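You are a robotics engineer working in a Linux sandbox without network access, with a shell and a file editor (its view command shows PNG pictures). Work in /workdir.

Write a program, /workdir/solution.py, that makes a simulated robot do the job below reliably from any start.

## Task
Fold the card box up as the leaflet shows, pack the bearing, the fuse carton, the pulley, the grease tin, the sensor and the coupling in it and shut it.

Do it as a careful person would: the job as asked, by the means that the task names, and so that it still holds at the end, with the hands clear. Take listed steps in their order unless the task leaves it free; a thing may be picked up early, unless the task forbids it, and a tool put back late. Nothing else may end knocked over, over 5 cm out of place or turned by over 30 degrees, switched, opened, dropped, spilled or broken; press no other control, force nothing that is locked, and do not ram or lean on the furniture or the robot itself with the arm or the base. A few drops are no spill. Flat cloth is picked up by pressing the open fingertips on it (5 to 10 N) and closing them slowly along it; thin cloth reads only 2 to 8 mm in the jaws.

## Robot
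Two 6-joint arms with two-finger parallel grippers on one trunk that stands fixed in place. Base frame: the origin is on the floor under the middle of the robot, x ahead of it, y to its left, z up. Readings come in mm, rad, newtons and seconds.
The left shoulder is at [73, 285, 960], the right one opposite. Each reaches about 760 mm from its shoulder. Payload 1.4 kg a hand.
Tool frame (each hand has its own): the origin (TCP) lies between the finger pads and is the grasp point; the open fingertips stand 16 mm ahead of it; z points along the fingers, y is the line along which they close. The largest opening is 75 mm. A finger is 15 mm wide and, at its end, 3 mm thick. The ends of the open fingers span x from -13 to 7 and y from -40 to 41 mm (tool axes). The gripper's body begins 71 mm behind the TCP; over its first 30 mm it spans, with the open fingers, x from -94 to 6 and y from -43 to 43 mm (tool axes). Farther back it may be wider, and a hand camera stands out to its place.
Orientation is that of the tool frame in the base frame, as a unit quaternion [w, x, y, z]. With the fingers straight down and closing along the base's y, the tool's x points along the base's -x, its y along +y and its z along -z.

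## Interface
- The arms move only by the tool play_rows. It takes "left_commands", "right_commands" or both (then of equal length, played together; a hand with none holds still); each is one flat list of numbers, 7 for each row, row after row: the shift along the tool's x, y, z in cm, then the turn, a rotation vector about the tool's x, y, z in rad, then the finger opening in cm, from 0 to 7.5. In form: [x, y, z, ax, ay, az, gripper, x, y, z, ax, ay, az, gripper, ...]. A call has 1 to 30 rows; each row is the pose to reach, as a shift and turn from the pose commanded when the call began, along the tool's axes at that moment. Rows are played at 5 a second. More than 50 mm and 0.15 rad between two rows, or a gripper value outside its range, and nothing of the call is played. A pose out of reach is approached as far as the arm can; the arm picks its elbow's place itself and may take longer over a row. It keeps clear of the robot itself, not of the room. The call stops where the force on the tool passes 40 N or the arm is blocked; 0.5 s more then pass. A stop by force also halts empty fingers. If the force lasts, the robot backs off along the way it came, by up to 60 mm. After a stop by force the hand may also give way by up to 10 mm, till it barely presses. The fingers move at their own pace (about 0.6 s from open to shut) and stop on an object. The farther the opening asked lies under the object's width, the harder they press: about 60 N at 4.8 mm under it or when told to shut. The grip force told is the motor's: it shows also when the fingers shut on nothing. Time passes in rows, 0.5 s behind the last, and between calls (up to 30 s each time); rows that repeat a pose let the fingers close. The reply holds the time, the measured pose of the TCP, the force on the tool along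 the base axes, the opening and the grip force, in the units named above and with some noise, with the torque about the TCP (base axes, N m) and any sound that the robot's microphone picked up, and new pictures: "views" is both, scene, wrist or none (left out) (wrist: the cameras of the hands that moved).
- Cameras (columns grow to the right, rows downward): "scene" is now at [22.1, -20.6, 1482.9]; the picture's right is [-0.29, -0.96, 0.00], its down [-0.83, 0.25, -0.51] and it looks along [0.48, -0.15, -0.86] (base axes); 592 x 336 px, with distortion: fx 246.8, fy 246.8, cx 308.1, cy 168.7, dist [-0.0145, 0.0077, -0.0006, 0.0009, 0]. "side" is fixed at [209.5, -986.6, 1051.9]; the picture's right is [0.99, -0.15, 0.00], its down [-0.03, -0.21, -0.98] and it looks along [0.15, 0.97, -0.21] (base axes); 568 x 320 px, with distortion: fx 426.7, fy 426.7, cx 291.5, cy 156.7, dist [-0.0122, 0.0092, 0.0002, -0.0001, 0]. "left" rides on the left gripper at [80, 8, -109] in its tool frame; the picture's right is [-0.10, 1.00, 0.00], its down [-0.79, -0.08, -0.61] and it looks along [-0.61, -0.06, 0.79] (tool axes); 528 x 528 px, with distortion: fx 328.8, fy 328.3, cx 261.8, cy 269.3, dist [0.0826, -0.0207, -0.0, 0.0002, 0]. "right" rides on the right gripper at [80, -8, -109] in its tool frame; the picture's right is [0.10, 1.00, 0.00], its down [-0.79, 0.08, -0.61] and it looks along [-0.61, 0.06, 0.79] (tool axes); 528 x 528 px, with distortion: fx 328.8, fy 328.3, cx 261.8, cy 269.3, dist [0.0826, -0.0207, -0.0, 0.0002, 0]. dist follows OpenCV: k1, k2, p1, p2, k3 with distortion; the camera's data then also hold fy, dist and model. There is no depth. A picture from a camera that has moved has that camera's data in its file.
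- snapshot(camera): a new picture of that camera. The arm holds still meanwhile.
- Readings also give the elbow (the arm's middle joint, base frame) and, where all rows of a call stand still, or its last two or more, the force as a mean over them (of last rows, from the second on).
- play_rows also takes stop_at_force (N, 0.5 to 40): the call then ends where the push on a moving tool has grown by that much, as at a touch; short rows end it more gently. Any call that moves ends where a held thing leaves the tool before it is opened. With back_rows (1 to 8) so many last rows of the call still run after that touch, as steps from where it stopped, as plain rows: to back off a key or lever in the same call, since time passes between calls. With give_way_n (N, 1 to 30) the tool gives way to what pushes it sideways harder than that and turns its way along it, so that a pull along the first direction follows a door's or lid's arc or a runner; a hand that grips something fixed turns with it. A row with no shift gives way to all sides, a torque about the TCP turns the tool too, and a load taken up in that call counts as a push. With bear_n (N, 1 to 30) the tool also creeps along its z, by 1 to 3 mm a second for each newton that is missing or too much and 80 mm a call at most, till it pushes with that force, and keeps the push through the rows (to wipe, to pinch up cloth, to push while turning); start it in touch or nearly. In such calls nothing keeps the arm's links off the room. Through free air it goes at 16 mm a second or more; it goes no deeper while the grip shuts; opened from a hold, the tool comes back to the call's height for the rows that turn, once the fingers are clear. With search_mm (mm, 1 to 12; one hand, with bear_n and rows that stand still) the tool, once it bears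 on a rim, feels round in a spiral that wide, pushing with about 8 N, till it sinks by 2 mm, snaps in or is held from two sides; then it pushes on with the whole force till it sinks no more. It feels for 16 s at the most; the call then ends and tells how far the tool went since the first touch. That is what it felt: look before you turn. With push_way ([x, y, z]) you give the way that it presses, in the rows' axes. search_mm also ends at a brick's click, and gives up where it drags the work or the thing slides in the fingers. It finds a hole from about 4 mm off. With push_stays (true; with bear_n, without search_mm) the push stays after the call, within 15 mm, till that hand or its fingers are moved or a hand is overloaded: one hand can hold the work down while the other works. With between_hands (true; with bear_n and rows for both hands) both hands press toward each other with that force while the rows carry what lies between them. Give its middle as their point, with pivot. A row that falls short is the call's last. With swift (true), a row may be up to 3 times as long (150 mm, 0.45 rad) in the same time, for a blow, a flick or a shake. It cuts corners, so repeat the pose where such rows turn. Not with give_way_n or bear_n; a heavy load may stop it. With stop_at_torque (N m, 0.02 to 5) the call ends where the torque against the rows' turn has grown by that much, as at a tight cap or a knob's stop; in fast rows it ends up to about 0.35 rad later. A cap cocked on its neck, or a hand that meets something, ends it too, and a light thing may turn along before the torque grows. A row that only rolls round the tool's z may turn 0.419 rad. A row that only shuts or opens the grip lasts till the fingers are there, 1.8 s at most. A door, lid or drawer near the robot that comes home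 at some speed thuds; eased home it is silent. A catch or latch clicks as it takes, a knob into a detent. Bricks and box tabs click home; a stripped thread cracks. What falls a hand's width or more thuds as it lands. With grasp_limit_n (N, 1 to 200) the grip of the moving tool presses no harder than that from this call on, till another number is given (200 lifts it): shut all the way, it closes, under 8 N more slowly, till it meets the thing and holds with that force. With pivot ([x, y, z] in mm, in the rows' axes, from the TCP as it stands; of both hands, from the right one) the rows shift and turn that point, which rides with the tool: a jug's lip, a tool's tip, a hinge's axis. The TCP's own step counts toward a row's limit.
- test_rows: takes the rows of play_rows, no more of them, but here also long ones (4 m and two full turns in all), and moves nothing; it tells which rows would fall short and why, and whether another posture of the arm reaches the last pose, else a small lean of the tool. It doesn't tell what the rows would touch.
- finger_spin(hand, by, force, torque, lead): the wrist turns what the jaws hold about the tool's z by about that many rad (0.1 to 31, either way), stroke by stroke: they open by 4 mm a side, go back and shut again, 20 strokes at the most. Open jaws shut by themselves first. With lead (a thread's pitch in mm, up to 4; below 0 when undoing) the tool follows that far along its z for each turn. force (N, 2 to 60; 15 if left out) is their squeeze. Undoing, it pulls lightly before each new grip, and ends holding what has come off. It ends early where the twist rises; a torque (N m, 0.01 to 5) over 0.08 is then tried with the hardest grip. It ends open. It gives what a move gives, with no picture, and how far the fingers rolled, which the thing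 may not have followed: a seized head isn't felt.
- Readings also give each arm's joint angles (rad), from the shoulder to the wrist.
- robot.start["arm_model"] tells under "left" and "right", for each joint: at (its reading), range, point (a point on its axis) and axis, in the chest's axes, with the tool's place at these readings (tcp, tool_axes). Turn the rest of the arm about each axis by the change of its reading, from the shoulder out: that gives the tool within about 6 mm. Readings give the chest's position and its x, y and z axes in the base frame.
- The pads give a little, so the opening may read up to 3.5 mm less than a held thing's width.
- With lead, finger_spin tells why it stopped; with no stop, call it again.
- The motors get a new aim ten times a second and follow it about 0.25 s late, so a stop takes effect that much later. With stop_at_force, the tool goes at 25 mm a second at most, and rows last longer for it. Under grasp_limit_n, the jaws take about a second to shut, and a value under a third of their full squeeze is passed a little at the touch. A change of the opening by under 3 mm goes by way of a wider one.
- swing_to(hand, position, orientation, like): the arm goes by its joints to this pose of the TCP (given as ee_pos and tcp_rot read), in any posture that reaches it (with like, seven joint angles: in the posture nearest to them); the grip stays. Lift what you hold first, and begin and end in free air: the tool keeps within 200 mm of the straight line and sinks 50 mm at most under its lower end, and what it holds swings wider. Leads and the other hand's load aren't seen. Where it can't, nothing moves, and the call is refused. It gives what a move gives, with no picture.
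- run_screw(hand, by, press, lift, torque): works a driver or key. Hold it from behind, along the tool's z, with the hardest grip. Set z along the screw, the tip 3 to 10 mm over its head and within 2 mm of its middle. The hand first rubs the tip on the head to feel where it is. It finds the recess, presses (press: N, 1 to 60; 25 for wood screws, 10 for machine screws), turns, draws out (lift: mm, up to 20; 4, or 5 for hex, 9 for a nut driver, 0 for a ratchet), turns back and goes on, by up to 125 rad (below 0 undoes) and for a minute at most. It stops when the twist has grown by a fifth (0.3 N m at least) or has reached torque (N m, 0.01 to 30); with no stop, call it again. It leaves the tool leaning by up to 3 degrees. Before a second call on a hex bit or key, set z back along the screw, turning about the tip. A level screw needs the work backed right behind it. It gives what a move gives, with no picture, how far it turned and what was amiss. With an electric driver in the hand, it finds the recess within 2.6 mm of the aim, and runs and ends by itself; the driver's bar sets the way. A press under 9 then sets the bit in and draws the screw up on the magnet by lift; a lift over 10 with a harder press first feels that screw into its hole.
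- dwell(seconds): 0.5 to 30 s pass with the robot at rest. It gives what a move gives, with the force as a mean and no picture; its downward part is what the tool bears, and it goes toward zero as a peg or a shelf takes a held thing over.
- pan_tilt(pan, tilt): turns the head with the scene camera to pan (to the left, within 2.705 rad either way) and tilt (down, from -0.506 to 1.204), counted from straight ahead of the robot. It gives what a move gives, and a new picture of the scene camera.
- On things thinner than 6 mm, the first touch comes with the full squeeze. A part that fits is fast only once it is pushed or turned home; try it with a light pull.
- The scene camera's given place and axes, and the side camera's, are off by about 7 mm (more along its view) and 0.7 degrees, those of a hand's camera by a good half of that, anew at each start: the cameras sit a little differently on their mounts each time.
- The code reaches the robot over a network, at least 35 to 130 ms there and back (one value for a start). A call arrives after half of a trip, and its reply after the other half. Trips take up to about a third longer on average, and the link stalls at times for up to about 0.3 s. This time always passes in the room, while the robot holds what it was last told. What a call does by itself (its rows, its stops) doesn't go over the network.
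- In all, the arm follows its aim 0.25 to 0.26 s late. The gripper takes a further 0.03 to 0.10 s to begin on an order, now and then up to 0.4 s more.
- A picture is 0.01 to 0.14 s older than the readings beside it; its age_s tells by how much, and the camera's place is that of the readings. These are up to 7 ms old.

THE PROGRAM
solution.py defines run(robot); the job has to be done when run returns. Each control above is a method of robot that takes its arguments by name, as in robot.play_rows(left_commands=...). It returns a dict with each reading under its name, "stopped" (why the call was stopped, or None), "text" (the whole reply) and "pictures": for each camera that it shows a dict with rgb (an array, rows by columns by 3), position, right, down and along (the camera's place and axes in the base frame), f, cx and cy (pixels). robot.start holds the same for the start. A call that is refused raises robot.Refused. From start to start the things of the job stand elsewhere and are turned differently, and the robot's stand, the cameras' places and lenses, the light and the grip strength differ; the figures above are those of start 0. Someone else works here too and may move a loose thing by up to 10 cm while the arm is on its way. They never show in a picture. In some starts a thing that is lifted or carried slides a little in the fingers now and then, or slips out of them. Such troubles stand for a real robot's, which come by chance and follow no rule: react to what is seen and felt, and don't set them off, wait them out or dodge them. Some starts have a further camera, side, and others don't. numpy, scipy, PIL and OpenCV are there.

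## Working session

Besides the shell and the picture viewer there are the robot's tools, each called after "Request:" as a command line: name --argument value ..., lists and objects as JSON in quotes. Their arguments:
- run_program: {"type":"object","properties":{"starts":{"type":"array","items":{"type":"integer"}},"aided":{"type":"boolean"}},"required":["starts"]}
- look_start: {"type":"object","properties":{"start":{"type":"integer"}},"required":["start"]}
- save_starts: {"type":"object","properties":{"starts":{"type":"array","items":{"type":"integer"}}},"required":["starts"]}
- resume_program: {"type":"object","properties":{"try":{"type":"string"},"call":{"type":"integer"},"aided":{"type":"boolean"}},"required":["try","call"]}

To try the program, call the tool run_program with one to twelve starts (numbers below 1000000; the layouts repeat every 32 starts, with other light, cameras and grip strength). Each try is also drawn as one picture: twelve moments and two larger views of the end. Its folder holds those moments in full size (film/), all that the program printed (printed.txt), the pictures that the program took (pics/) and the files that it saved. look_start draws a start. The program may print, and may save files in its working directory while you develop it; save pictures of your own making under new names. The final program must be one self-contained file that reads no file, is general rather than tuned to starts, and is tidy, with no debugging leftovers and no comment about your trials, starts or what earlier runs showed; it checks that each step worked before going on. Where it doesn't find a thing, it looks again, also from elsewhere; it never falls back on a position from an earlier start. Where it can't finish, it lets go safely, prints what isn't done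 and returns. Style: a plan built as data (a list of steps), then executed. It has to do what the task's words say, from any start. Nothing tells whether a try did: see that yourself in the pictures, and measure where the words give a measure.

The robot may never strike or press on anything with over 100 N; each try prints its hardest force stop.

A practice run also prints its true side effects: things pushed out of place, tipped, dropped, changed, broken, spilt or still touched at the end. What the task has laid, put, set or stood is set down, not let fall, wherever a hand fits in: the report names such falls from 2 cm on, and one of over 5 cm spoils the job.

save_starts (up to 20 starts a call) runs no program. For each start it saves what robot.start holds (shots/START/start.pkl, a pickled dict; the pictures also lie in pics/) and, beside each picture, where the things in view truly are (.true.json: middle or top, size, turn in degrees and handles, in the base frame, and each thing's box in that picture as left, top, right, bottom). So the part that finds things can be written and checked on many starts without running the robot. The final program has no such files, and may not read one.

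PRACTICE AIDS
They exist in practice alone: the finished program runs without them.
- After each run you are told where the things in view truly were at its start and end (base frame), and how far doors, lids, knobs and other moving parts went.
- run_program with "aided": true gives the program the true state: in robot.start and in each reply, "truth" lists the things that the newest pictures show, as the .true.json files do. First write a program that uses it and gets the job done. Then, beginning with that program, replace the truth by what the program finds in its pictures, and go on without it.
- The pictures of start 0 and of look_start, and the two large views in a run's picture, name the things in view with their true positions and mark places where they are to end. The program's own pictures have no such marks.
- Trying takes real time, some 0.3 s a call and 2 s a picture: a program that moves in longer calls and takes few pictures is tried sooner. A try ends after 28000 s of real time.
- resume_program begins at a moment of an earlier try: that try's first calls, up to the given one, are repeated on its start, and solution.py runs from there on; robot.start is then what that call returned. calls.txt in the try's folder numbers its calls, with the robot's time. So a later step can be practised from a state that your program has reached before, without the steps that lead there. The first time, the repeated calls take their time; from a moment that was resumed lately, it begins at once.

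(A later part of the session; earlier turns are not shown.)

```bash
cd /workdir; cat src/a_math.py src/b_box.py src/c_shape.py
```

```text
import re
from collections import Counter, namedtuple
from functools import partial
from itertools import product

import numpy as np
import cv2
from scipy.ndimage import gaussian_filter1d, maximum_filter1d
from scipy.sparse import coo_matrix
from scipy.sparse.csgraph import dijkstra
from scipy.spatial.distance import cdist
from scipy.spatial.transform import Rotation

HANDS = ('left', 'right')
OTHER = {'left': 'right', 'right': 'left'}
EX, EY, EZ = np.eye(3)
TIP = np.array([1.0, 0.0, 16.0])    # middle of the shut fingertips, tool frame (mm)
DOWN = np.diag([-1.0, 1.0, -1.0])   # fingers down, camera toward the robot


class Trouble(Exception):
    """A step did not work."""


class NoWay(Trouble):
    """A motion was not begun, as no way was found for it."""


def vec(*v):
    """A vector, or an array of vectors where the parts are arrays."""
    return np.stack(np.broadcast_arrays(*v), -1).astype(float)


def col(a):
    return np.asarray(a, float)[..., None]


def unit(v):
    return v / np.linalg.norm(v, axis=-1, keepdims=True)


def dot(a, b):
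    return (a * b).sum(-1)


def apply(R, v):
    return (R @ col(v))[..., 0]


def inv(R):
    return np.swapaxes(R, -1, -2)


def turn(w):
    """Rotation matrix of a rotation vector."""
    return cv2.Rodrigues(np.asarray(w, float))[0]


def rotvec(R):
    return Rotation.from_matrix(R).as_rotvec()


def about(axis, angle):
    """Rotation matrices about one axis (rad)."""
    x, y, z = axis
    K, a = np.array([[0, -z, y], [z, 0, -x], [-y, x, 0]]), col(col(angle))
    return np.eye(3) + np.sin(a) * K + (1 - np.cos(a)) * (K @ K)


def rx(deg):
    return about(EX, np.radians(deg))


def ry(deg):
    return about(EY, np.radians(deg))


def rz(deg):
    return about(EZ, np.radians(deg))


def sin(deg):
    return np.sin(np.radians(deg))


def cos(deg):
    return np.cos(np.radians(deg))


def wrap(a):
    return (a + np.pi) % (2 * np.pi) - np.pi


def grid(*choices):
    """Every combination of the choices, as one flat array for each."""
    return [a.ravel() for a in np.meshgrid(*[np.array(c, float) for c in choices], indexing='ij')]


def aim(z, x):
    """Tool axes with the fingers along z and the camera side toward x."""
    z, x = np.broadcast_arrays(unit(z), x)
    x = unit(x - z * col(dot(x, z)))
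    return np.stack([x, np.cross(z, x), z], -1)


class Kinematics:
    """Closed-form kinematics of one arm, with the link lengths taken from its arm model."""
    JOINTS = [0, 1, 3, 4, 5, 6]

    def __init__(self, start, hand):
        model = start['arm_model'][hand]
        self.side = 1.0 if hand == 'left' else -1.0
        self.limits = np.array(model['range'], float)[self.JOINTS]
        points = np.array(model['point'], float)[self.JOINTS] + start['chest position']
        axes = np.array(model['axis'], float)[self.JOINTS]
        tcp = np.array(model['tcp'], float) + start['chest position']
        R1, R2, R3, R4, _, R = self._frames(np.array(model['at'], float)[self.JOINTS])
        wrist = points[4] + axes[4] * dot(points[5] - points[4], axes[4])
        self.foot = vec(points[0, 0], points[0, 1], points[1, 2])
        self.links = [Q.T @ d * vec(1, 0, 1) for Q, d in (
            (R1, points[1] - self.foot), (R2, points[2] - points[1]), (R3, points[3] - points[2]),
            (R4, wrist - points[3]), (R, tcp - wrist))]

    def _frames(self, q):
        q1, q2, q3, q4, q5, q6 = np.moveaxis(q, -1, 0)
        R1 = about(EZ, -self.side * q1)
        R2, R3, R4 = R1 @ about(EY, [q2, q2 + q3 - np.pi / 2, q2 + q3 + q4 - np.pi])
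        R5 = R4 @ about(EX, self.side * (q5 - np.pi / 2))
        return R1, R2, R3, R4, R5, R5 @ about(EZ, self.side * q6) @ DOWN

    def chain(self, q):
        """TCP, tool axes, and a point and the direction of each joint axis."""
        R1, R2, R3, R4, R5, R = self._frames(q)
        steps = [Q @ link for Q, link in zip((R1, R2, R3, R4, R), self.links)]
        shoulder, elbow, knuckle, wrist, tcp = self.foot + np.cumsum(steps, 0)
        points = [self.foot + 0 * tcp, shoulder, elbow, knuckle, wrist, wrist]
        axes = [-self.side * R1[..., 2], R1[..., 1], R1[..., 1], R1[..., 1], self.side * R4[..., 0], self.side * R5[..., 2]]
        return tcp, R, np.stack(points, -2), np.stack(axes, -2)

    def forward(self, q):
        return self.chain(q)[:2]

    def levers(self, q, point=TIP):
        """How a point of the tool moves with each joint (one row for each)."""
        tcp, R, points, axes = self.chain(q)
        return np.cross(axes, (tcp + R @ point)[..., None, :] - points)

    def margin(self, q):
        return np.minimum(q - self.limits[:, 0], self.limits[:, 1] - q).min(-1)

    def inverse(self, p, R):
        """Joint angles for a TCP pose, and how far inside their ranges they are (below 0: out of reach)."""
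        offset, upper, fore, neck, tool = self.links
        x, y, z = np.moveaxis(p - R @ tool - self.foot, -1, 0)
        heading = np.arctan2(y, x)
        M = about(EZ, -heading) @ R @ DOWN
        pitch = np.arctan2(M[..., 0, 2], M[..., 2, 2])
        lean = -np.arcsin(np.clip(M[..., 1, 2], -1, 1))
        roll = np.arctan2(M[..., 1, 0], M[..., 1, 1])
        d = vec(np.hypot(x, y), 0, z) - offset - about(EY, pitch) @ neck
        a, b, c = np.linalg.norm(upper), np.linalg.norm(fore), np.linalg.norm(d, axis=-1)
        spare = (a + b - c - 4) / 100
        c = np.clip(c, abs(a - b) + 1, a + b - 1e-3)
        slope = lambda v: np.arctan2(v[..., 0], v[..., 2])
        q2 = slope(d) - np.arccos((a * a + c * c - b * b) / (2 * a * c)) - slope(upper)
        q3 = wrap(slope(unit(d) * col(c) - about(EY, q2) @ upper) - slope(fore) - q2) + np.pi / 2
        q = vec(-self.side * heading, q2, q3, wrap(pitch + np.pi - q2 - q3), self.side * lean + np.pi / 2, self.side * roll)
        return q, np.minimum(spare, self.margin(q))


# ---------------------------------------------------------------------------------------------
# The card box. Box frame: origin on the table under the middle of the base, x to the box's
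# right, y toward its lid, z up. Outlines are those of the flat blank (mm, anticlockwise).
# ---------------------------------------------------------------------------------------------
CARD = 3.0
TABLE = 740.0


def mirrored(outline):
    return [(-x, y) for x, y in outline[::-1]]


def symmetric(half):
    return half + mirrored(half)


SIDE = [(91.5, -73), (140.7, -73), (140.7, 73), (91.5, 73)]
FRONT_EAR = [(95, -73), (95, -133), (129, -133), (138.5, -112), (138.5, -73)]
BACK_EAR = [(95.5, 73), (138.5, 73), (138.5, 112), (130, 131), (95.5, 131)]
WING = [(88, 132), (95, 133.5), (105, 139), (118, 158), (128, 178), (128, 247), (88, 264.4)]
# name: (parent, point on the crease, axis that the fold turns about, outline)
PANELS = {
    'base': (None, None, None, symmetric([(91.5, -76.5), (91.5, 76.5)])),
    'side_r': ('base', (91.5, 0), -EY, SIDE),
    'side_l': ('base', (-91.5, 0), EY, mirrored(SIDE)),
    'ear_fr': ('side_r', (0, -73), -EX, FRONT_EAR),
    'ear_fl': ('side_l', (0, -73), -EX, mirrored(FRONT_EAR)),
    'ear_br': ('side_r', (0, 73), EX, BACK_EAR),
    'ear_bl': ('side_l', (0, 73), EX, mirrored(BACK_EAR)),
    'front': ('base', (0, -76.5), -EX, symmetric([(93, -125.7), (93, -76.5)])),
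    'top': ('front', (0, -125.7), -EX, symmetric([(89.5, -132.5), (89.5, -125.7)])),
    'inner': ('top', (0, -132.5), -EX, symmetric([(86.5, -177.7), (89.3, -132.5)])),
    'back': ('base', (0, 76.5), EX, symmetric([(92, 76.5), (92, 125.7)])),
    'lid': ('back', (0, 125.7), EX, symmetric([(88, 125.7), (88, 270)])),
    'wing_r': ('lid', (88, 0), -EY, WING),
    'wing_l': ('lid', (-88, 0), EY, mirrored(WING)),
    'tuck': ('lid', (0, 270), EX, symmetric([(82.5, 270), (71, 312)])),
}
NAMES = list(PANELS)
FOLDS = NAMES[1:]
TABS = [(35, -181), (65, -181)]
ROLLED = dict(side_r=90, side_l=90, ear_fr=90, ear_fl=90, front=90, top=84, inner=96)    # the folds that the tabs lock


def panel_poses(angles):
    """(R, t) of every panel in the box frame, for fold angles in degrees (0 where not given)."""
    poses = {'base': (np.eye(3), np.zeros(3))}
    for name in FOLDS:
        parent, point, axis, _ = PANELS[name]
        R, t = poses[parent]
        Q, c = turn(axis * np.radians(angles.get(name, 0.0))), vec(*point, CARD / 2)
        poses[name] = (R @ Q, t + R @ (c - Q @ c))
    return poses


def on_panel(name, angles, x, y, z=CARD / 2):
    """Where the point (x, y, z) of the flat blank lies once it is folded."""
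    R, t = panel_poses(angles)[name]
    return R @ vec(x, y, z) + t


def carried_by(fold):
    """The panels that move when this crease is folded."""
    names = [fold]
    for name in FOLDS:
        if PANELS[name][0] in names:
            names.append(name)
    return names


BOUNDS = np.array([[[*np.min(o, 0), 0], [*np.max(o, 0), CARD]] for *_, o in PANELS.values()])


def block_gaps(centres, low, high):
    """Distance of points from a block; below 0 inside it."""
    d = np.maximum(low - centres, centres - high)
    return np.sqrt(np.square(np.maximum(d, 0)).sum(-1)) + np.minimum(d.max(-1), 0)


def card_gap(balls, angles, touching=(), fingers=0):
    """Least distance of spheres (box frame) from the card; the first few may touch the panels named."""
    least = np.full(balls.shape[:-2], np.inf)
    for bounds, (name, (R, t)) in zip(BOUNDS, panel_poses(angles).items()):
        part = balls[..., fingers if name in touching else 0:, :]
        least = np.minimum(least, (block_gaps((part[..., :3] - t) @ R, *bounds) - part[..., 3]).min(-1))
    return least


class Crease:
    """One crease in the box frame, as the folds before it have placed it."""

    def __init__(self, fold, angles):
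        parent, point, axis, outline = PANELS[fold]
        R, t = panel_poses(angles)[parent]
        self.origin, self.axis, self.up = R @ vec(*point, CARD / 2) + t, R @ axis, R[:, 2]
        self.out = np.cross(self.up, self.axis)
        self.along = R @ np.abs(axis)

    def way(self, angle):
        """The direction in which the panel stands from its crease at that angle."""
        return self.out * col(cos(angle)) + self.up * col(sin(angle))

    def at(self, angle, radius, place):
        return self.origin + col(radius) * self.way(angle) + col(place) * self.along

    def angle(self, p):
        return np.degrees(np.arctan2((p - self.origin) @ self.up, (p - self.origin) @ self.out))


# ---------------------------------------------------------------------------------------------
# The robot's shape, as spheres (x, y, z, radius)
# ---------------------------------------------------------------------------------------------
def _finger():
    """One finger, a flat fin; y counts outward from its pad."""
    balls = []
    for height, reach, thick in ((1.5, 3, 3), (7, 10, 4), (14, 17, 5), (22, 26, 6.5), (31, 36, 8.5),
                                 (42, 48, 12), (54, 70, 16), (67, 86, 22)):
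        for x in np.linspace(6.5 - thick / 2, -reach, 2 + int(reach / max(thick, 9))):
            balls.append((x, thick / 2, TIP[2] - height, thick / 2))
    return np.array(balls)


FINGER = _finger()
PALM = np.array([(x, y, -81, 15) for x in (-82, -57, -32, -7) for y in (-31, -10, 10, 31)]
                + [(-44, 0, z, 31) for z in (-100, -125, -150, -175)] + [(-84, 0, -95, 18)]
                + [(x, 0, -109, 9) for x in (0, 20, 40, 60)] + [(84, 0, -113, 22)], float)
PLATE = (vec(-100, -460, 838), vec(172, 460, 895))   # the slab that the arms stand on
NOTHING = vec(0, 0, -1e4, 1)


def placed(balls, p, R):
    """Spheres moved by one pose, or by each of many."""
    centres = balls[..., :3] @ inv(R) + p[..., None, :]
    return np.concatenate([centres, np.broadcast_to(balls[..., 3:], (*centres.shape[:-1], 1))], -1)


def fingers(width):
    finger = FINGER + [0, width / 2, 0, 0]
    return np.vstack([finger, finger * [1, -1, 1, 1]])


def body(kin, q, width):
    """Spheres of a whole arm: the fingers first, then the rest of the hand, the wrist and the links."""
    p, R, points, axes = kin.chain(q)
    _, shoulder, elbow, knuckle, wrist, _ = np.moveaxis(points, -2, 0)
    out = kin.side * axes[..., 4, :]
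    arm = [(wrist, 38), (wrist + 42 * out, 37), (wrist + 78 * out, 37), (knuckle, 46), (elbow, 62)]
    arm += [(knuckle + (elbow - knuckle) * t, 44) for t in (.15, .3, .45, .6, .8)]
    arm += [(elbow + (shoulder - elbow) * t, 46) for t in (.25, .5, .75, 1)]
    arm = np.stack([vec(*np.moveaxis(centre, -1, 0), radius) for centre, radius in arm], -2)
    return np.concatenate([placed(np.vstack([fingers(width), PALM]), p, R), arm], -2)


def thinned(balls):
    """One flat list of spheres, without those that nearly repeat another."""
    balls = balls.reshape(-1, 4)
    cells = np.round(balls / vec(*[np.maximum(balls[:, 3] / 3, 6)] * 3, 3))
    return balls[np.unique(cells, axis=0, return_index=True)[1]]


def gap(balls, others):
    """Least distance of a set of spheres, or of each of many sets, from a list of others."""
    flat = balls.reshape(-1, 4)
    return ((cdist(flat[:, :3], others[:, :3]) - others[:, 3]).min(1) - flat[:, 3]).reshape(balls.shape[:-1]).min(-1)


def plate_gap(arm):
    """Least distance of an arm's spheres from the slab; its upper arm stands on it."""
    return (block_gaps(arm[..., :-4, :3], *PLATE) - arm[..., :-4, 3]).min(-1)
```

```bash
cd /workdir; cat src/f_move.py src/g_cell.py
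```

```text
# ---------------------------------------------------------------------------------------------
# Moving the arms
# ---------------------------------------------------------------------------------------------
FRICTION = vec(.004, .013, .008, .009, .009, .009)   # how far each joint trails its command (rad)
STIFFNESS = vec(80, 80, 80, 10, 10, 10) * 1000       # N mm / rad
LAG = 138.                                           # mm between command and tool at which the arm counts as blocked
Way = namedtuple('Way', 'p R grip force folds pace', defaults=(np.zeros(3), {}, 25.))
Way.__doc__ = """A waypoint in the box frame: fingertips, tool axes, opening, force to exert, folds by then, mm a row."""


def pick(way, i):
    """Some of the candidates that a waypoint holds side by side."""
    one = lambda a, rank: a[i] if a.ndim > rank else a
    return way._replace(p=one(way.p, 1), R=one(way.R, 2), force=one(way.force, 1))


class Arm:
    """What one arm was told and where it got to. Poses are those of the fingertips, as they truly lie."""

    def __init__(self, hand, world, reading):
        self.hand, self.world, self.kin = hand, world, world.kin[hand]
        self.read(reading)
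        self.told = self.q.copy()       # the commanded joint angles
        self.goal = self.q.copy()       # the joint angles that the command is meant to bring about
        self.lead = np.zeros(6)         # the part of the command that overcomes friction
        self.push = np.zeros(6)         # the part that overcomes a load
        self.trim = np.zeros(6)         # the part that makes good what was left over
        self.grip = self.width

    def read(self, reading):
        get = lambda name: reading[f'{self.hand}_{name}']
        q = np.array(get('joint angles'), float)[self.kin.JOINTS]
        J = self.kin.levers(q, np.zeros(3))
        self.q = q + J @ np.linalg.solve(J.T @ J + 1e4 * np.eye(3), get('ee_pos') - self.kin.forward(q)[0])
        self.width, self.force = float(get('grip_width')), np.array(get('wrist_force'), float)

    @property
    def slack(self):
        return np.tanh((self.told - self.q) / .004)

    def true(self, q, slack=0.0):
        p, R = self.world.tool(self.hand, q, slack)
        return p + R @ TIP, R

    @property
    def pose(self):
        return self.true(self.q, self.slack)

    @property
    def aimed(self):
        return self.true(self.goal, self.lead / FRICTION)

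    def joints(self, p, R):
        """Motor angles that put the fingertips at a pose, and their margin to the joints' ends."""
        t, Q = self.world.stand(self.hand)
        q, margin = self.kin.inverse((p - R @ TIP - t) @ Q, Q.T @ R)
        motor = q - self.world.bias(self.hand, q - self.world.x[OFFSET[self.hand]])
        return motor, np.minimum(margin + .05, self.kin.margin(motor))

    def bend(self, q, force):
        """How far the joints give when the fingertips exert a force."""
        return apply(self.kin.levers(q), force) / STIFFNESS

    def lag(self, q, push):
        """How far the command lies from the tool under a push."""
        return np.linalg.norm(self.kin.forward(q + push)[0] - self.kin.forward(q)[0], axis=-1) + 1e-6

    @property
    def borne(self):
        """The share of the force asked for that the fingertips meet with."""
        now, asked = (push @ self.kin.levers(self.q) for push in (self.told - self.q - self.lead - self.trim, self.push))
        return now @ asked / (asked @ asked)

    def body(self, q=None, grip=None):
        q = self.goal if q is None else q
        return placed(body(self.kin, q + self.world.bias(self.hand, q), self.grip if grip is None else grip), *self.world.stand(self.hand))

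    def command(self, goal, push):
        """The joint command for the next goal, each joint led by its friction."""
        self.lead = np.clip(self.lead + 12 * (goal + PLAY * self.lead / FRICTION - self.goal), -FRICTION, FRICTION)
        self.goal, self.push = goal + PLAY * self.lead / FRICTION, push
        return np.clip(self.goal + self.lead + self.trim + push, self.kin.limits[:, 0] + .01, self.kin.limits[:, 1] - .01)

    def rows_needed(self, a, b, shift, angle):
        (p0, R0), (p1, R1) = self.kin.forward(a), self.kin.forward(b)
        return int(max(1, np.ceil(np.linalg.norm(p1 - p0) / shift), np.ceil(np.linalg.norm(rotvec(R0.T @ R1)) / angle)))

    def rows(self, commands):
        """Rows for play_rows from joint commands, each with the opening as its seventh number."""
        p0, R0 = self.kin.forward(self.told)
        out = []
        for command in commands:
            p, R = self.kin.forward(command[:6])
            out += [*(R0.T @ (p - p0) / 10), *rotvec(R0.T @ R), np.clip(command[6] / 10, 0, 7.5)]
        self.told, self.grip = commands[-1][:6], commands[-1][6]
        return [float(v) for v in out]

    def relax(self):
        """Take the measured pose for the commanded one."""
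        self.told, self.goal, (self.lead, self.push, self.trim) = self.q.copy(), self.q.copy(), np.zeros((3, 6))


class Cell:
    """The robot at its table: calls, motions, and what is clear of what."""

    def __init__(self, robot):
        self.robot, self.reply = robot, robot.start
        self.world = World({hand: Kinematics(robot.start, hand) for hand in HANDS})
        self.arms = {hand: Arm(hand, self.world, robot.start) for hand in HANDS}
        self.blocks = {}    # the tray and the leaflet, as prisms
        self.lying = {}     # sightings of the parts outside the box
        self.packed = {}    # sightings of the parts inside it, in the box frame
        self.load = None    # the hand that carries a part
        self.heard = ''

    def call(self, name, **arguments):
        self.reply = getattr(self.robot, name)(**arguments)
        if 'time_s' in self.reply:
            for arm in self.arms.values():
                arm.read(self.reply)
        self.heard += ' '.join(line for line in self.reply['text'].splitlines() if line.startswith('heard'))
        return self.reply

    def wait(self, seconds):
        for left in np.arange(seconds, 0, -30):
            self.call('dwell', seconds=float(np.clip(left, .5, 30)))

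    def to_base(self, p, R):
        Rb, tb = self.world.box()
        return p @ Rb.T + tb, Rb @ R

    def to_box(self, p, R):
        Rb, tb = self.world.box()
        return (p - tb) @ Rb, Rb.T @ R

    def at(self, hand):
        return self.to_box(*self.arms[hand].pose)

    def here(self, hand):
        """The waypoint that a hand was last sent to."""
        return Way(*self.to_box(*self.arms[hand].aimed), self.arms[hand].grip)

    def play(self, tracks, swift=False, **options):
        """Play, for each hand, a list of (joint goal, joint push, opening); all lists equally long."""
        arms = [self.arms[hand] for hand in tracks]
        todo = [np.array([np.r_[arm.command(goal, push), grip] for arm, (goal, push, grip) in zip(arms, row)]) for row in zip(*tracks.values())]
        limits = (125, .39) if swift else (42, .13)
        if swift:
            options['swift'] = True
        for _ in range(40):
            rows = [np.array([np.r_[arm.told, arm.grip] for arm in arms])]
            for row in todo:
                n = max(arm.rows_needed(a[:6], b[:6], *limits) for arm, a, b in zip(arms, rows[-1], row))
                rows += list(np.linspace(rows[-1], row, n + 1)[1:])
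            now, todo = np.array(rows[1:31]), rows[31:]
            reply = self.call('play_rows', **options, **{f'{arm.hand}_commands': arm.rows(now[:, i]) for i, arm in enumerate(arms)})
            if reply['stopped'] and 'held thing left' in reply['stopped'] and not self.load:
                todo = rows[int(re.search(r'row (\d+)', reply['text'])[1]):]
                for arm in self.arms.values():
                    arm.told = arm.q.copy()
            elif reply['stopped'] or 'out of reach' in reply['text']:
                for arm in self.arms.values() if reply['stopped'] else arms:
                    arm.relax()
                raise Trouble(reply['stopped'] or 'a pose was out of reach')
            if not todo:
                break

    def move(self, ways, **options):
        """Lead the fingertips in straight lines through waypoints, given for each hand."""
        tracks = {hand: [] for hand in ways}
        last = {hand: (*self.arms[hand].aimed, self.arms[hand].push, self.arms[hand].grip) for hand in ways}
        for row in zip(*ways.values()):
            new, n = {}, 1
            for hand, way in zip(ways, row):
                arm, (p0, R0, push0, grip0) = self.arms[hand], last[hand]
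                p, R = self.to_base(way.p, way.R)
                push = arm.bend(arm.joints(p, R)[0], self.world.box()[0] @ way.force)
                new[hand] = p, R, push, way.grip
                n = max(n, np.linalg.norm(p - p0) / way.pace, np.linalg.norm(rotvec(R0.T @ R)) / .11,
                        np.abs(push - push0).max() / .07, abs(way.grip - grip0) / 25)
            for t, hand in product(np.linspace(0, 1, int(np.ceil(n)) + 1)[1:], ways):
                (p0, R0, push0, grip0), (p, R, push, grip) = last[hand], new[hand]
                q, margin = self.arms[hand].joints(p0 + t * (p - p0), R0 @ turn(t * rotvec(R0.T @ R)))
                if margin < 0:
                    raise NoWay(f'the {hand} hand cannot reach')
                tracks[hand].append((q, push0 + t * (push - push0), grip0 + t * (grip - grip0)))
            last = new
        self.play(tracks, **options)

    def settle(self, hand):
        """Make good what an arm in free air falls short of its goal."""
        arm = self.arms[hand]
        for _ in range(2):
            if arm.lag(arm.q, arm.goal - arm.q) > 2:
                arm.trim = arm.trim + .8 * np.clip(arm.goal - arm.q, -.03, .03)
                self.play({hand: [(arm.goal - PLAY * arm.lead / FRICTION, arm.push, arm.grip)]})

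    def parts(self):
        """Sightings of all parts in the base frame."""
        return {**self.lying, **{name: Sighting(seen.score, self.to_base(seen.foot, rz(0))[0], seen.yaw + self.world.pose[2]) for name, seen in self.packed.items()}}

    def room(self, balls, spared=0):
        """Clearance of an arm's spheres from the table, the robot's slab and, but for the first few, the things about."""
        upper = balls[..., 2 * len(FINGER):-4, :]
        return np.min([(upper[..., 2] - upper[..., 3]).min(-1) - TABLE, self.things_room(balls[..., spared:, :]), plate_gap(balls)], 0)

    def things_room(self, balls):
        """Clearance of spheres from the tray, the leaflet and the parts that lie about."""
        parts = [[*seen.foot, PARTS[name].length / 2 + 8] for name, seen in self.lying.items()]
        return np.min([gap(balls, np.array([NOTHING, *parts])), *(prism_gap(balls, planes) for planes in self.blocks.values())], 0)

    def card_room(self, balls, folds={}, touching=()):
        """Clearance of an arm's spheres from the card; the fingers may touch the panels named."""
        Rb, tb = self.world.box()
        return card_gap(placed(balls[..., :-4, :], -tb @ Rb, Rb.T), {**self.world.angles(), **folds}, touching, 2 * len(FINGER))

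    def solve(self, hand, ways):
        """Joint goals and pushes for each waypoint of many candidates, and the strain on the arm (inf: no go)."""
        arm, Rb = self.arms[hand], self.world.box()[0]
        p, R, force = (np.array([part + 0 * like for part in parts]) for parts, like in zip(
            zip(*[(way.p, way.R, way.force) for way in ways]), (ways[0].R[..., 0], ways[0].R, ways[0].R[..., 0])))
        q, margin = arm.joints(*self.to_base(p, R))
        push = arm.bend(q, force @ Rb.T)
        margin = np.minimum(margin, arm.kin.inverse(*arm.kin.forward(q + push))[1] + .04).min(0)
        lag = arm.lag(q, push).max(0)
        return q, push, np.where((margin > .06) & (lag < LAG), np.maximum(.06 / np.abs(margin), lag / 90), np.inf)

    def clear(self, hand, ways, q, push, touching, margin=3.):
        """Which of many candidates keep clear of the room and the card at every waypoint."""
        alive = np.arange(q.shape[1])
        for i in np.argsort(np.arange(len(ways)) % 4, kind='stable'):
            balls = self.arms[hand].body(q[i, alive], ways[i].grip)
            alive = alive[(self.room(balls) > 8) & (ways[i].folds is None or self.card_room(balls, ways[i].folds, touching) > margin)]
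            if len(alive) and ways[i].force.any():
                alive = alive[plate_gap(body(self.arms[hand].kin, q[i, alive] + push[i, alive], 0)) > 10]
            if not len(alive):
                break
        return np.isin(np.arange(q.shape[1]), alive)

    def route(self, hand, target, grip, load):
        """Joint angles that lead an arm through free air to the target ones."""
        arm, other = self.arms[hand], self.arms[OTHER[hand]].body()

        def clearance(q):
            balls = arm.body(q, max(grip, arm.width))
            if load is not None:
                balls = np.concatenate([placed(load, arm.true(q)[0] - 8 * EZ, np.eye(3)), balls], -2)
            low = (balls[..., :-4, 2] - balls[..., :-4, 3]).min(-1) - TABLE
            return np.min([self.room(balls), self.card_room(balls), gap(balls, other) - 5, low], 0)

        def lifted(q, height, back):
            p, R = arm.true(q)
            p = vec(*p[:2], max(p[2], TABLE + height)) + back * unit((arm.kin.foot - p) * [1, 1, 0] + 300 * arm.kin.side * EY)
            for tilt in range(0, 60, 10):
                q, margin = arm.joints(p, turn(np.radians(tilt) * unit(np.cross(p - arm.kin.foot, EZ))) @ R)
                if margin > .05:
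                    break
            return np.clip(q, arm.kin.limits[:, 0] + .05, arm.kin.limits[:, 1] - .05)

        ends = min(clearance(arm.goal), 14) - 2, min(clearance(target), 14) - 2
        detours = [[]] + [[lifted(q, height, back) for q in (arm.goal, target)][part]
                          for back in (0, 80) for height in (90, 160, 260) for part in (slice(1, 2), slice(0, 1), slice(0, 2))]
        detours += [[lifted(arm.goal, height, 0), self.parked(hand), lifted(target, height, 0)] for height in (120, 260)]
        for detour in detours:
            stops, track = [arm.goal, *detour, target], []
            for a, b in zip(stops, stops[1:]):
                track += list(np.linspace(a, b, max(arm.rows_needed(a, b, 18, .1), int(np.abs(b - a).max() / .1)) + 1)[1:])
            ramp = 2 * np.arange(len(track))
            if (clearance(np.array(track)) > np.minimum(12, np.minimum(ends[0] + ramp, ends[1] + ramp[::-1]))).all():
                return track
        raise NoWay(f'no free way for the {hand} hand')

    def travel(self, hand, target, grip, load=None):
        """Go through free air, quickly but with a soft start and stop."""
        arm = self.arms[hand]
        track = np.array([arm.goal, *self.route(hand, target, grip, load)])
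        t = np.linspace(0, 1, int(np.ceil(len(track) / (2.4 if load is None else 1.4))) + 2)[1:]
        places = (t - .12 * np.sin(2 * np.pi * t)) * (len(track) - 1)
        goals = np.array([np.interp(places, np.arange(len(track)), joint) for joint in track.T]).T
        arm.trim = np.zeros(6)
        self.play({hand: [(q, np.zeros(6), grip) for q in goals]}, swift=True)

    def joints(self, hand, way):
        return self.arms[hand].joints(*self.to_base(way.p, way.R))[0]

    def reach(self, hand, way):
        self.travel(hand, self.joints(hand, way), way.grip)

    def parked(self, hand):
        side = self.arms[hand].kin.side
        return self.arms[hand].joints(vec(200, 510 * side, 1000), rz(55 * side) @ DOWN)[0]

    def park(self, *hands):
        for hand in hands:
            if np.abs(self.arms[hand].goal - self.parked(hand)).max() > .05:
                self.travel(hand, self.parked(hand), self.arms[hand].grip)

    def slides(self, turning):
        """For a lattice of box poses: how far the box must slide to each round the other things, and the pose before it."""
        x, y, yaw = self.world.pose
        axes = x + 15. * np.arange((290 - x) // 15, (545 - x) // 15), y + 15. * np.arange((-70 - y) // 15, (340 - y) // 15), yaw + np.arange(0, 360 if turning else 1, 7.5)
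        poses, index = np.transpose(grid(*axes)), np.arange(np.prod([len(axis) for axis in axes])).reshape([len(axis) for axis in axes])
        R, t = panel_arrays(self.world.angles())
        points = (apply(R[EDGE_PANEL], EDGE_POINT) + t[EDGE_PANEL])[~EDGE_CREASE][::5]
        room = np.empty(len(poses))
        for some in index.reshape(-1, index.shape[2]).T:
            balls = placed(np.c_[points, 0 * points[:, 0]], vec(*poses[some, :2].T, TABLE), rz(poses[some[0], 2]))
            room[some] = np.minimum(self.things_room(balls), block_gaps(balls[..., :3], *PLATE).min(-1))
        start = np.abs(poses - (x, y, yaw)).sum(1).argmin()
        toll = np.where(room > min(6, room[start] - 1), 1 + np.square(np.maximum(30 - room, 0) / 8), np.inf)
        links = []
        for step in product((-1, 0, 1), repeat=3):
            ahead = np.roll(index, step, (0, 1, 2)).ravel()
            some = np.flatnonzero((abs(poses[ahead, :2] - poses[:, :2]) < 16).all(1) & np.isfinite(toll[ahead]))
            if any(step) and (turning or not step[2]):
                links.append([15 * np.linalg.norm(step) * toll[ahead[some]], some, ahead[some]])
        lengths, *ends = np.hstack(links)
        return poses, room, *dijkstra(coo_matrix((lengths, np.int64(ends)), (len(poses),) * 2), indices=start, return_predecessors=True)
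```

```bash
cd /workdir; sed -n 1,380p src/i_fold.py
```

```text
# ---------------------------------------------------------------------------------------------
# Folding. Every fold is one hand's stroke while the other hand holds the base down. A stroke is
# laid out for many tool orientations side by side, and the best one that the arms can make is taken.
# ---------------------------------------------------------------------------------------------
FLEX = .55          # mm that the fingertips give for each newton, unseen by the motors
MOMENT = 1.2        # N mm that it takes to fold a crease, for each mm of its length
CREASE_LENGTH = {'side': 146, 'ear': 43, 'front': 186, 'top': 179, 'inner': 179, 'back': 184, 'lid': 176, 'wing': 132, 'tuck': 165}
NO_FORCE = np.zeros(3)
FRONT = ['front', 'top', 'inner', 'ear_fl', 'ear_fr']
Stroke = namedtuple('Stroke', 'cost ways touching hold held', defaults=(None, None))
Stroke.__doc__ = """Candidates side by side, the panels they may touch, the other hand's kind of hold, and for how many waypoints it lasts."""
Holds = namedtuple('Holds', 'cost way balls told touching toll')
FINGER_ENDS = fingers(0)[fingers(0)[:, 2] > 12] - [*TIP, 0]


def moment(fold):
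    return MOMENT * CREASE_LENGTH[fold.split('_')[0]]


def leaning(toward, lean, camera):
    """Tool axes with the wrist leaning that many degrees toward a level direction."""
    return aim(-(unit(toward) * col(sin(lean)) + EZ * col(cos(lean))), camera)


def finger_balls(p, R, grip):
    return placed(fingers(grip) - [*TIP, 0], p, R)


def extent(R, direction):
    """How far the shut fingertips reach from their middle in a direction."""
    return (apply(inv(R), direction) @ FINGER_ENDS[:, :3].T + FINGER_ENDS[:, 3]).max(-1)


def overlap(balls, panel, angles):
    """How far spheres that lie over a panel reach past its outer face."""
    R, t = panel_poses(angles)[panel]
    local, radius, (low, high) = (balls[..., :3] - t) @ R, balls[..., 3:], BOUNDS[NAMES.index(panel)]
    over = ((local[..., :2] > low[:2] - radius / 2) & (local[..., :2] < high[:2] + radius / 2)).all(-1)
    return np.where(over, local[..., 2] + radius[..., 0], -50).max(-1)


def pinching(hold):
    """Whether a hold pinches a wall, rather than pressing on the base."""
    return bool((abs(hold.p[..., 2] - 30) < 15).all())


class Slid(Trouble):
    """The box was slid in place of a step, which is to be begun anew."""


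class Edge:
    """Waypoints for an open gripper that straddles a panel's free edge, with its outer pad on that edge."""

    def __init__(self, fold, angles, radius, places, stiffness):
        self.fold, self.crease, self.radius = fold, Crease(fold, angles), radius
        self.place, self.flip, self.tilt = grid(places, (1, -1), (0, -10, 10, -20, 20, -30, 30, -38, 38))
        self.cost = np.square(self.tilt / stiffness) + abs(self.place - places[0]) / 100

    def axes(self, lean):
        return leaning(self.crease.out, lean, col(self.flip) * self.crease.along) @ ry(self.tilt)

    def pad(self, tip, lean, opening, force, folds, pace=9.):
        """The waypoint that puts the outer pad's tip at a point."""
        return Way(tip + opening / 2 * self.crease.way(180 - lean), self.axes(lean), opening, force, folds, pace)

    def way(self, angle, beyond, height, force, pace=8., lean=8):
        tip = self.crease.at(angle, self.radius, self.place) + beyond * self.crease.out
        tip[:, 2] = np.maximum(tip[:, 2] + height - CARD / 2, 0) + 5 * abs(sin(self.tilt))
        return self.pad(tip, lean, 48., force, {self.fold: angle}, pace)

    def lift(self, start, end, squeeze, sink):
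        """The stroke from one angle to another; the pad's tip goes more and more beneath the edge."""
        return [self.way(angle, 0, -max(sink, np.clip(angle / 3 - 8, 0, 13)), np.interp(angle, (0, 9, 40, 80), (.3, 2, 2, 0)) * EZ
                         - np.interp(angle, (29, 60), (squeeze, 1.25 * moment(self.fold) / self.radius)) * self.crease.out, 8 + angle / 8)
                for angle in start + (end - start) * np.linspace(0, 1, 4 + int(min(end, 50) / 6)) ** 1.5]


class Folder:
    def __init__(self, cell, lookout):
        self.cell, self.world, self.lookout = cell, cell.world, lookout
        self.homes = []                             # distances ahead and turns of the box that suit the present step
        self.holder, self.holding = None, None      # the hand that holds the base, and its waypoint
        self.hand, self.choice = None, None         # the hand that works, and which candidate it follows

    def presses(self, weight, hand):
        """Ways for a hand's shut fingers to press the base down, and what each costs."""
        arm = self.cell.arms[hand]
        Rb, tb = self.world.box()
        outward = (tb - arm.kin.foot) @ Rb
        x, y, tilt, lean, roll = grid((-54, -36, -18, 0, 18, 36, 54), (-44, -22, 0, 22, 44), (-10, 0, 12, 24, 34),
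                                      (-26, -14, 0, 14, 26), (-90, -45, 0, 45, 90))
        R = about(EZ, np.arctan2(outward[1], outward[0])) @ ry(-tilt) @ rx(lean) @ rz(roll) @ DOWN
        p, cost = vec(x, y, CARD + extent(R, -EZ)), np.hypot(x, y) / 250 + abs(tilt - 6) / 50 + abs(lean) / 50 + abs(roll) / 400
        if hand == self.holder and not pinching(self.holding):
            p[0], R[0], cost[0] = self.holding.p, self.holding.R, -.3
        return *self.bearable(hand, cost, Way(p, R, 0., -weight * EZ), .88), ['base']

    def bearable(self, hand, cost, press, most):
        """Presses with their force cut to a share of what the arm can exert there, and the cost of that."""
        arm, q = self.cell.arms[hand], self.cell.joints(hand, press)
        share = np.minimum(1, most * LAG / arm.lag(q, arm.bend(q, press.force @ self.world.box()[0].T)))
        return cost + 2 * (1 - share), press._replace(force=press.force * col(share))

    def pinches(self, walls, hand=None):
        """Ways to pinch one of the walls from above, and what each costs."""
        angles = self.world.angles()
        wall, place, flip, tilt = grid(range(len(walls)), (0, -25, 25, -45, 45), (1, -1), (0, -15, 15, -28, 28, -40, 40, -50, 50))
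        middle, along, up = (np.array(part)[wall.astype(int)] for part in zip(*[
            (crease.at(angles[name], 30, 0) + 3.4 * EY * (name == 'front'), crease.along, crease.way(angles[name]))
            for name in walls for crease in [Crease(name, angles)]]))
        pinch = Way(middle + col(place) * along, aim(-up, col(flip) * along) @ ry(tilt), 0., -5 * EZ + 0 * up)
        return np.square(tilt / 30) + abs(place) / 150 + wall / 5, pinch, [*walls, *FRONT]

    def corners(self, hand):
        """Ways to press on an end of the front wall's top, with the wrist leaning out of the lid's way."""
        side, lean, swing, roll = grid((1, -1), (30, 38, 46), (0, 20, 40), range(0, 360, 30))
        out = vec(side * cos(swing), -sin(swing), 0)
        R = leaning(out, lean, rz(roll) @ EY)
        ends = placed(FINGER_ENDS, 0 * out, R)
        lowest = ends[..., 2] - ends[..., 3]
        weight = np.exp(lowest.min(-1, keepdims=True) - lowest)
        touch = (col(weight) * ends[..., :3]).sum(1) / col(weight.sum(1))
        p = vec(side * 77 - touch[:, 0], -73.5 - touch[:, 1], 52.2 - lowest.min(-1))
        cost = swing / 60 + abs(lean - 36) / 40 + abs(sin(roll)) / 2
        return *self.bearable(hand, cost, Way(p, R, 0., vec(-1.5 * side, 2.5, -15)), .76), FRONT

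    def holds(self, hand, kind, ways):
        """The holds of a kind that a hand can reach and keep during a stroke, best first."""
        cell, (cost, hold, touching) = self.cell, kind(hand)
        q, push, strain = cell.solve(hand, [hold, self.braced(hold, max(ways, key=lambda way: np.hypot(*way.force[:2])))])
        good = np.flatnonzero(np.isfinite(strain))
        good = good[np.argsort(cost[good])]
        balls = cell.arms[hand].body(q[0, good], 30 * pinching(hold))
        return Holds(cost[good], pick(hold, good), balls, q[0, good] + push[1, good], touching, np.full(len(good), np.nan))

    def fitting(self, hand, holds, some, ways):
        """Those of some holds that keep clear of the room, and of the card as a stroke folds it; a near miss takes a toll."""
        new = some[np.isnan(holds.toll[some])]
        if len(new):
            least = 9 if holds.way.p[0, 2] < 45 else 2
            room = np.where((self.cell.room(holds.balls[new]) > 8) & (plate_gap(body(self.world.kin[hand], holds.told[new], 0)) > 10), 99., 0)
            for folds in {str(way.folds): way.folds for way in ways}.values():
                keep = room > least
                room[keep] = np.minimum(room[keep], self.cell.card_room(holds.balls[new[keep]], folds, holds.touching))
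            holds.toll[new] = np.where(room > least, np.maximum(least + 14 - room, 0) / 20, np.inf)
        return some[np.isfinite(holds.toll[some])]

    @staticmethod
    def steady(hold, ways):
        """Whether the base stays flat on the table under the held and the working force."""
        weight = -hold.force[..., 2:]
        centres = [(weight * hold.p[..., :2] - way.force[2] * way.p[:2] + way.force[:2] * way.p[2]) / (weight - way.force[2]) for way in ways]
        return (np.abs(centres) < (82, 68)).all((0, -1)) | (hold.p[..., 2] > 20)

    @staticmethod
    def braced(hold, way):
        """The hold, leaning against the working hand's push."""
        return hold._replace(force=hold.force - .65 * way.force * [1, 1, 0])

    def workable(self, hand, cost, ways, touching):
        """The best few candidates of a stroke that this hand can make."""
        q, push, strain = self.cell.solve(hand, ways)
        cost = cost + strain + .3 * (hand == self.holder)
        order, found = np.argsort(cost)[:np.isfinite(cost).sum()], []
        while len(order) and len(found) < 14:
            some, order = order[:30], order[30:]
            found += list(some[self.cell.clear(hand, ways, q[:, some], push[:, some], touching)])
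        return [(cost[i], hand, i, q[:, i], push[:, i]) for i in found]

    def choose(self, stroke):
        """The price, hand and candidate with which a stroke is best made, and the other hand's hold if it needs one."""
        (cost, ways, touching, kind, held), arms, holds, best = stroke, self.cell.arms, {}, (np.inf,)
        options = sorted((option for hand in HANDS for option in self.workable(hand, cost, ways, touching)), key=lambda o: o[0])
        if options and not kind:
            return *options[0][:3], None
        for price, hand, i, q, push in options:
            other, these = OTHER[hand], [pick(way, i) for way in ways[:held]]
            if price + .25 > best[0]:
                break
            if other not in holds:
                holds[other] = self.holds(other, kind, these)
            choices = holds[other]
            swept = thinned(np.array([arms[hand].body(a, way.grip) for a, way in zip(q, these)]))
            commanded = thinned(np.array([body(arms[hand].kin, a, way.grip) for a, way in zip(q + push, these)]))
            left = np.flatnonzero(~np.isinf(choices.toll) & self.steady(choices.way, these))
            left = left[gap(choices.balls[left][:, [-20, -17, -14, -13, -11, -10]], swept[swept[:, 3] > 14]) > 12]
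            while len(left) and price + choices.cost[left[0]] < best[0]:
                some, left = left[:50], left[50:]
                some = some[gap(choices.balls[some, -40:], swept) > 12]
                some = self.fitting(other, choices, some, these)
                room = gap(choices.balls[some], swept)
                total = np.where(room > 12, price + choices.cost[some] + choices.toll[some] + np.maximum(30 - room, 0) / 30, np.inf)
                total[gap(body(arms[other].kin, choices.told[some], 0), commanded) < 9] = np.inf
                if len(some) and total.min() < best[0]:
                    best = total.min(), hand, i, pick(choices.way, some[total.argmin()])
        return best

    def hold(self, hand, way):
        """Press the base down with one hand's shut fingers."""
        cell = self.cell
        if hand == self.holder and np.allclose(way.p, self.holding.p) and np.allclose(way.R, self.holding.R):
            if way.force[2] != self.holding.force[2]:
                cell.move({hand: [way]})
        else:
            self.let_go()
            above = way._replace(p=way.p + (-55 * way.R[:, 2] if pinching(way) else 25 * EZ), grip=(30. + way.grip / 2) * pinching(way), force=NO_FORCE)
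            if gap(cell.arms[OTHER[hand]].body(), cell.arms[hand].body(cell.joints(hand, way), 0)) < 50:
                cell.park(OTHER[hand])
            cell.reach(hand, above)
            cell.settle(hand)
            self.lookout.glance(hand)
            if pinching(way):
                cell.move({hand: [above._replace(p=way.p, pace=12), *[way._replace(force=NO_FORCE)] * 3, way]})
            else:
                cell.move({hand: [above._replace(p=way.p + 5 * EZ, pace=10), above._replace(p=way.p, pace=3), way._replace(force=-2 * EZ), way]})
        self.holder, self.holding = hand, way

    def let_go(self):
        if self.holder:
            hand, way, self.holder = self.holder, self.holding._replace(force=NO_FORCE), None
            free, out = way._replace(grip=24. * pinching(way), pace=13), -55 * way.R[:, 2] if pinching(way) else 30 * EZ
            self.cell.move({hand: [way, free, free._replace(p=way.p + out / 8, force=EZ), free._replace(p=way.p + out)]})

    def withdraw(self):
        """Bring both hands clear of whatever they touch; a part that one of them holds is set down first."""
        cell = self.cell
        for hand in sorted(HANDS, key=lambda hand: hand == self.holder):
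            arm = cell.arms[hand]
            try:
                here = Way(*cell.at(hand), arm.grip, pace=12)
                if hand == cell.load and arm.width > 12:
                    cell.move({hand: [here._replace(p=vec(*here.p[:2], 8), pace=5)]}, stop_at_force=12)
            except Trouble:
                pass
            try:
                here = Way(*cell.at(hand), min(arm.width + 12, 75) if arm.width > 1.5 else 0., pace=12)
                if hand == cell.load or cell.card_room(arm.body(arm.q)) < 8:
                    cell.move({hand: [here, here, here._replace(p=here.p - 45 * here.R[:, 2] + 20 * EZ)]}, grasp_limit_n=200)
            except Trouble:
                pass
        self.holder = cell.load = None

    def on_base(self, weight):
        return partial(self.presses, weight)

    def begin(self, *strokes):
        """Make ready for the first of some strokes that can be made, sliding the box elsewhere if need be; tells which one."""
        def judge():
            for i, stroke in enumerate(strokes):
                best = self.choose(stroke)
                if np.isfinite(best[0]):
                    return best[0] + i / 3, i, *best[1:]
            return np.inf,

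        _, i, hand, choice, hold = self.station(judge)
        self.engage(hand, choice, hold, strokes[i].ways[0])
        return i

    def engage(self, hand, choice, hold, first):
        """Take the hold, and bring the working hand to its first waypoint."""
        self.hand, self.choice, self.shift = hand, choice, np.zeros(3)
        if hold:
            self.hold(OTHER[hand], hold)
        else:
            self.let_go()
            self.cell.park(OTHER[hand])
        self.cell.reach(hand, pick(first, choice))
        self.cell.settle(hand)
        self.lookout.glance(hand)

    def station(self, judge, fair=2.6):
        """What a judge makes of a step where the box lies. If it goes much better elsewhere, the box is slid there instead."""
        world, here, verdict = self.world, self.world.pose, judge()
        if verdict[0] < fair or not self.homes:
            return verdict
        walls = [wall for wall in ('front', 'side_r', 'side_l') if world.angles()[wall] > 70]
        poses, room, distance, before = self.cell.slides(bool(walls))
        off = np.min([np.hypot((poses[:, 0] - x) / 25, np.degrees(wrap(np.radians(poses[:, 2] - yaw))) / 10 * bool(walls)) for x, yaw in self.homes], 0)
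        prices = off / 2 + distance / 600 + abs(poses[:, 1] - 90) / 250 + np.maximum(35 - room, 0) / 20
        best, found = (verdict[0] - .8, None), 0
        for _ in range(40):
            i = prices.argmin()
            if not np.isfinite(prices[i]) or found >= 4:
                break
            world.pose = poses[i]
            price = judge()[0]
            best, found = min(best, (price + prices[i] / 3, i), key=lambda option: option[0]), found + np.isfinite(price) * (1 + (price < fair))
            prices[(abs(poses - poses[i]) < (20, 35, 10)).all(1)] = np.inf
        world.pose = here
        if best[1] is None:
            if np.isfinite(verdict[0]):
                return verdict
            raise Trouble('there is no place for the box where the arms can do it')
        path = [best[1]]
        while before[path[0]] >= 0:
            path.insert(0, before[path[0]])
        path = np.vstack([here, poses[path[1:] or path]])
        path[:, 2] = np.unwrap(path[:, 2], period=360)
        path[1:-1] = (path[:-2] + path[1:-1] + path[2:]) / 3
        self.carry(path[1:], walls) if walls else self.drag(path[1:])
        raise Slid('the box had to be slid to a better place')

    def work(self, *ways):
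        plan = {self.hand: [pick(way._replace(p=way.p + self.shift), self.choice) for way in ways]}
        if self.holder:
            plan[self.holder] = [self.braced(self.holding, way) for way in plan[self.hand]]
        self.cell.move(plan)

    def error(self, way):
        """How far the working fingertips are from a waypoint."""
        return self.cell.at(self.hand)[0] - pick(way, self.choice).p - self.shift

    def pry(self, fold, radius, squeeze):
        """Lift a panel that lies flat: a finger's pad presses on its free edge, turns with it, and takes it up by friction.

        The first lift leaves a gap under the edge, which gives the second a surer hold."""
        edge = Edge(fold, self.world.angles(), radius, (0, -20, 20), 16)
        out, along = edge.crease.out, edge.crease.along

        def way(angle, beyond, height, up=0., push=0., pace=8.):
            return edge.way(angle, beyond, height, up * EZ - push * out, pace, 7 - angle)

        def in_line(hand):
            cost, press, touching = self.presses(20, hand)
            return cost + abs(press.p @ along) / 30, press, touching

        above = way(0, 10, 30, pace=20)
        down = [way(0, 8, 7, pace=12), way(0, 8, 0, pace=2.3), way(0, 8, 0, -2), way(0, 8, 0, -5)]
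        engage = [way(0, 0, 0, up, push, 4) for up, push in ((-5, 2), (-5, squeeze + 2), (-5, squeeze + 2), (-3, squeeze))]
        lifts = [[way(angle, 0, 0, np.interp(angle * radius, (0, 440), (.3, 2)), squeeze) for angle in end * np.linspace(0, 1, 10) ** 1.25] for end in (22, 30)]
        leave = [way(16, 0, 0, 0, 3), way(5, 3, 0), way(0, 14, 6), above]
        self.begin(Stroke(edge.cost, [above, *down, *engage, *lifts[-1], *leave], [*carried_by(fold), 'base'], in_line))
        for _ in range(6):
            self.work(*down)
            self.feel_table(down[-1])
            self.work(*engage, *lifts[0])
            self.note(f'pry {self.cell.arms[self.hand].borne:.2f}', lifts[0][-1])
            if self.cell.arms[self.hand].borne < .5:
                self.work(*(way(0, beyond, 20 + radius / 2, pace=20) for beyond in (-35, 15)), above)
                self.lookout.glance(self.hand)
                continue
            self.cell.wait(5)
            self.work(*leave)
            self.world.assume(**{fold: self.world.angles()[fold] + 8})
            if not (lifts := lifts[1:]):
                return
        raise Trouble(f'the edge of the {fold} keeps slipping')

    def feel_table(self, way):
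        """Lower the stroke till the fingertips bear on the table, and take the height found for its level."""
        for _ in range(4):
            self.note('table', way)
            error = self.error(way)[2]
            if error > -2.2:
                break
            self.shift[2] += error - 1
            self.work(way, way)
        self.shift[2] += error + 1

    def reached(self, fold, force):
        """The angle to which the working fingers, as they stand and bend, have pushed a panel."""
        (p, R), angles = self.cell.at(self.hand), self.world.angles()
        angle = (Crease(fold, angles).angle(p) + 90) % 360 - 90
        for _ in range(8):
            angle += overlap(finger_balls(p - FLEX * force, R, self.cell.arms[self.hand].grip), fold, {**angles, fold: angle})
        return angle

    def push(self, fold, radius=38):
        """Push a side round its crease from behind with the shut fingertips, far enough for it to stay upright."""
        angles = self.world.angles()
        end = 150 if max(angles[ear] for ear in carried_by(fold)[1:]) < 25 else 98
        crease, start, settled = Crease(fold, angles), angles[fold], .59 * end
        place, lean, swing, roll = grid((0, -30, 30), (25, 35, 45), (-55, -30, 0, 30, 55), range(0, 360, 45))
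        R, first = leaning(rz(swing) @ crease.out, lean, rz(roll) @ crease.out), max(start - 14, 6)

        def way(angle, share, pace=9.):
            ahead = crease.way(angle + 90)
            p = crease.at(angle, radius, place) - ahead * col(CARD / 2 + extent(R, ahead))
```

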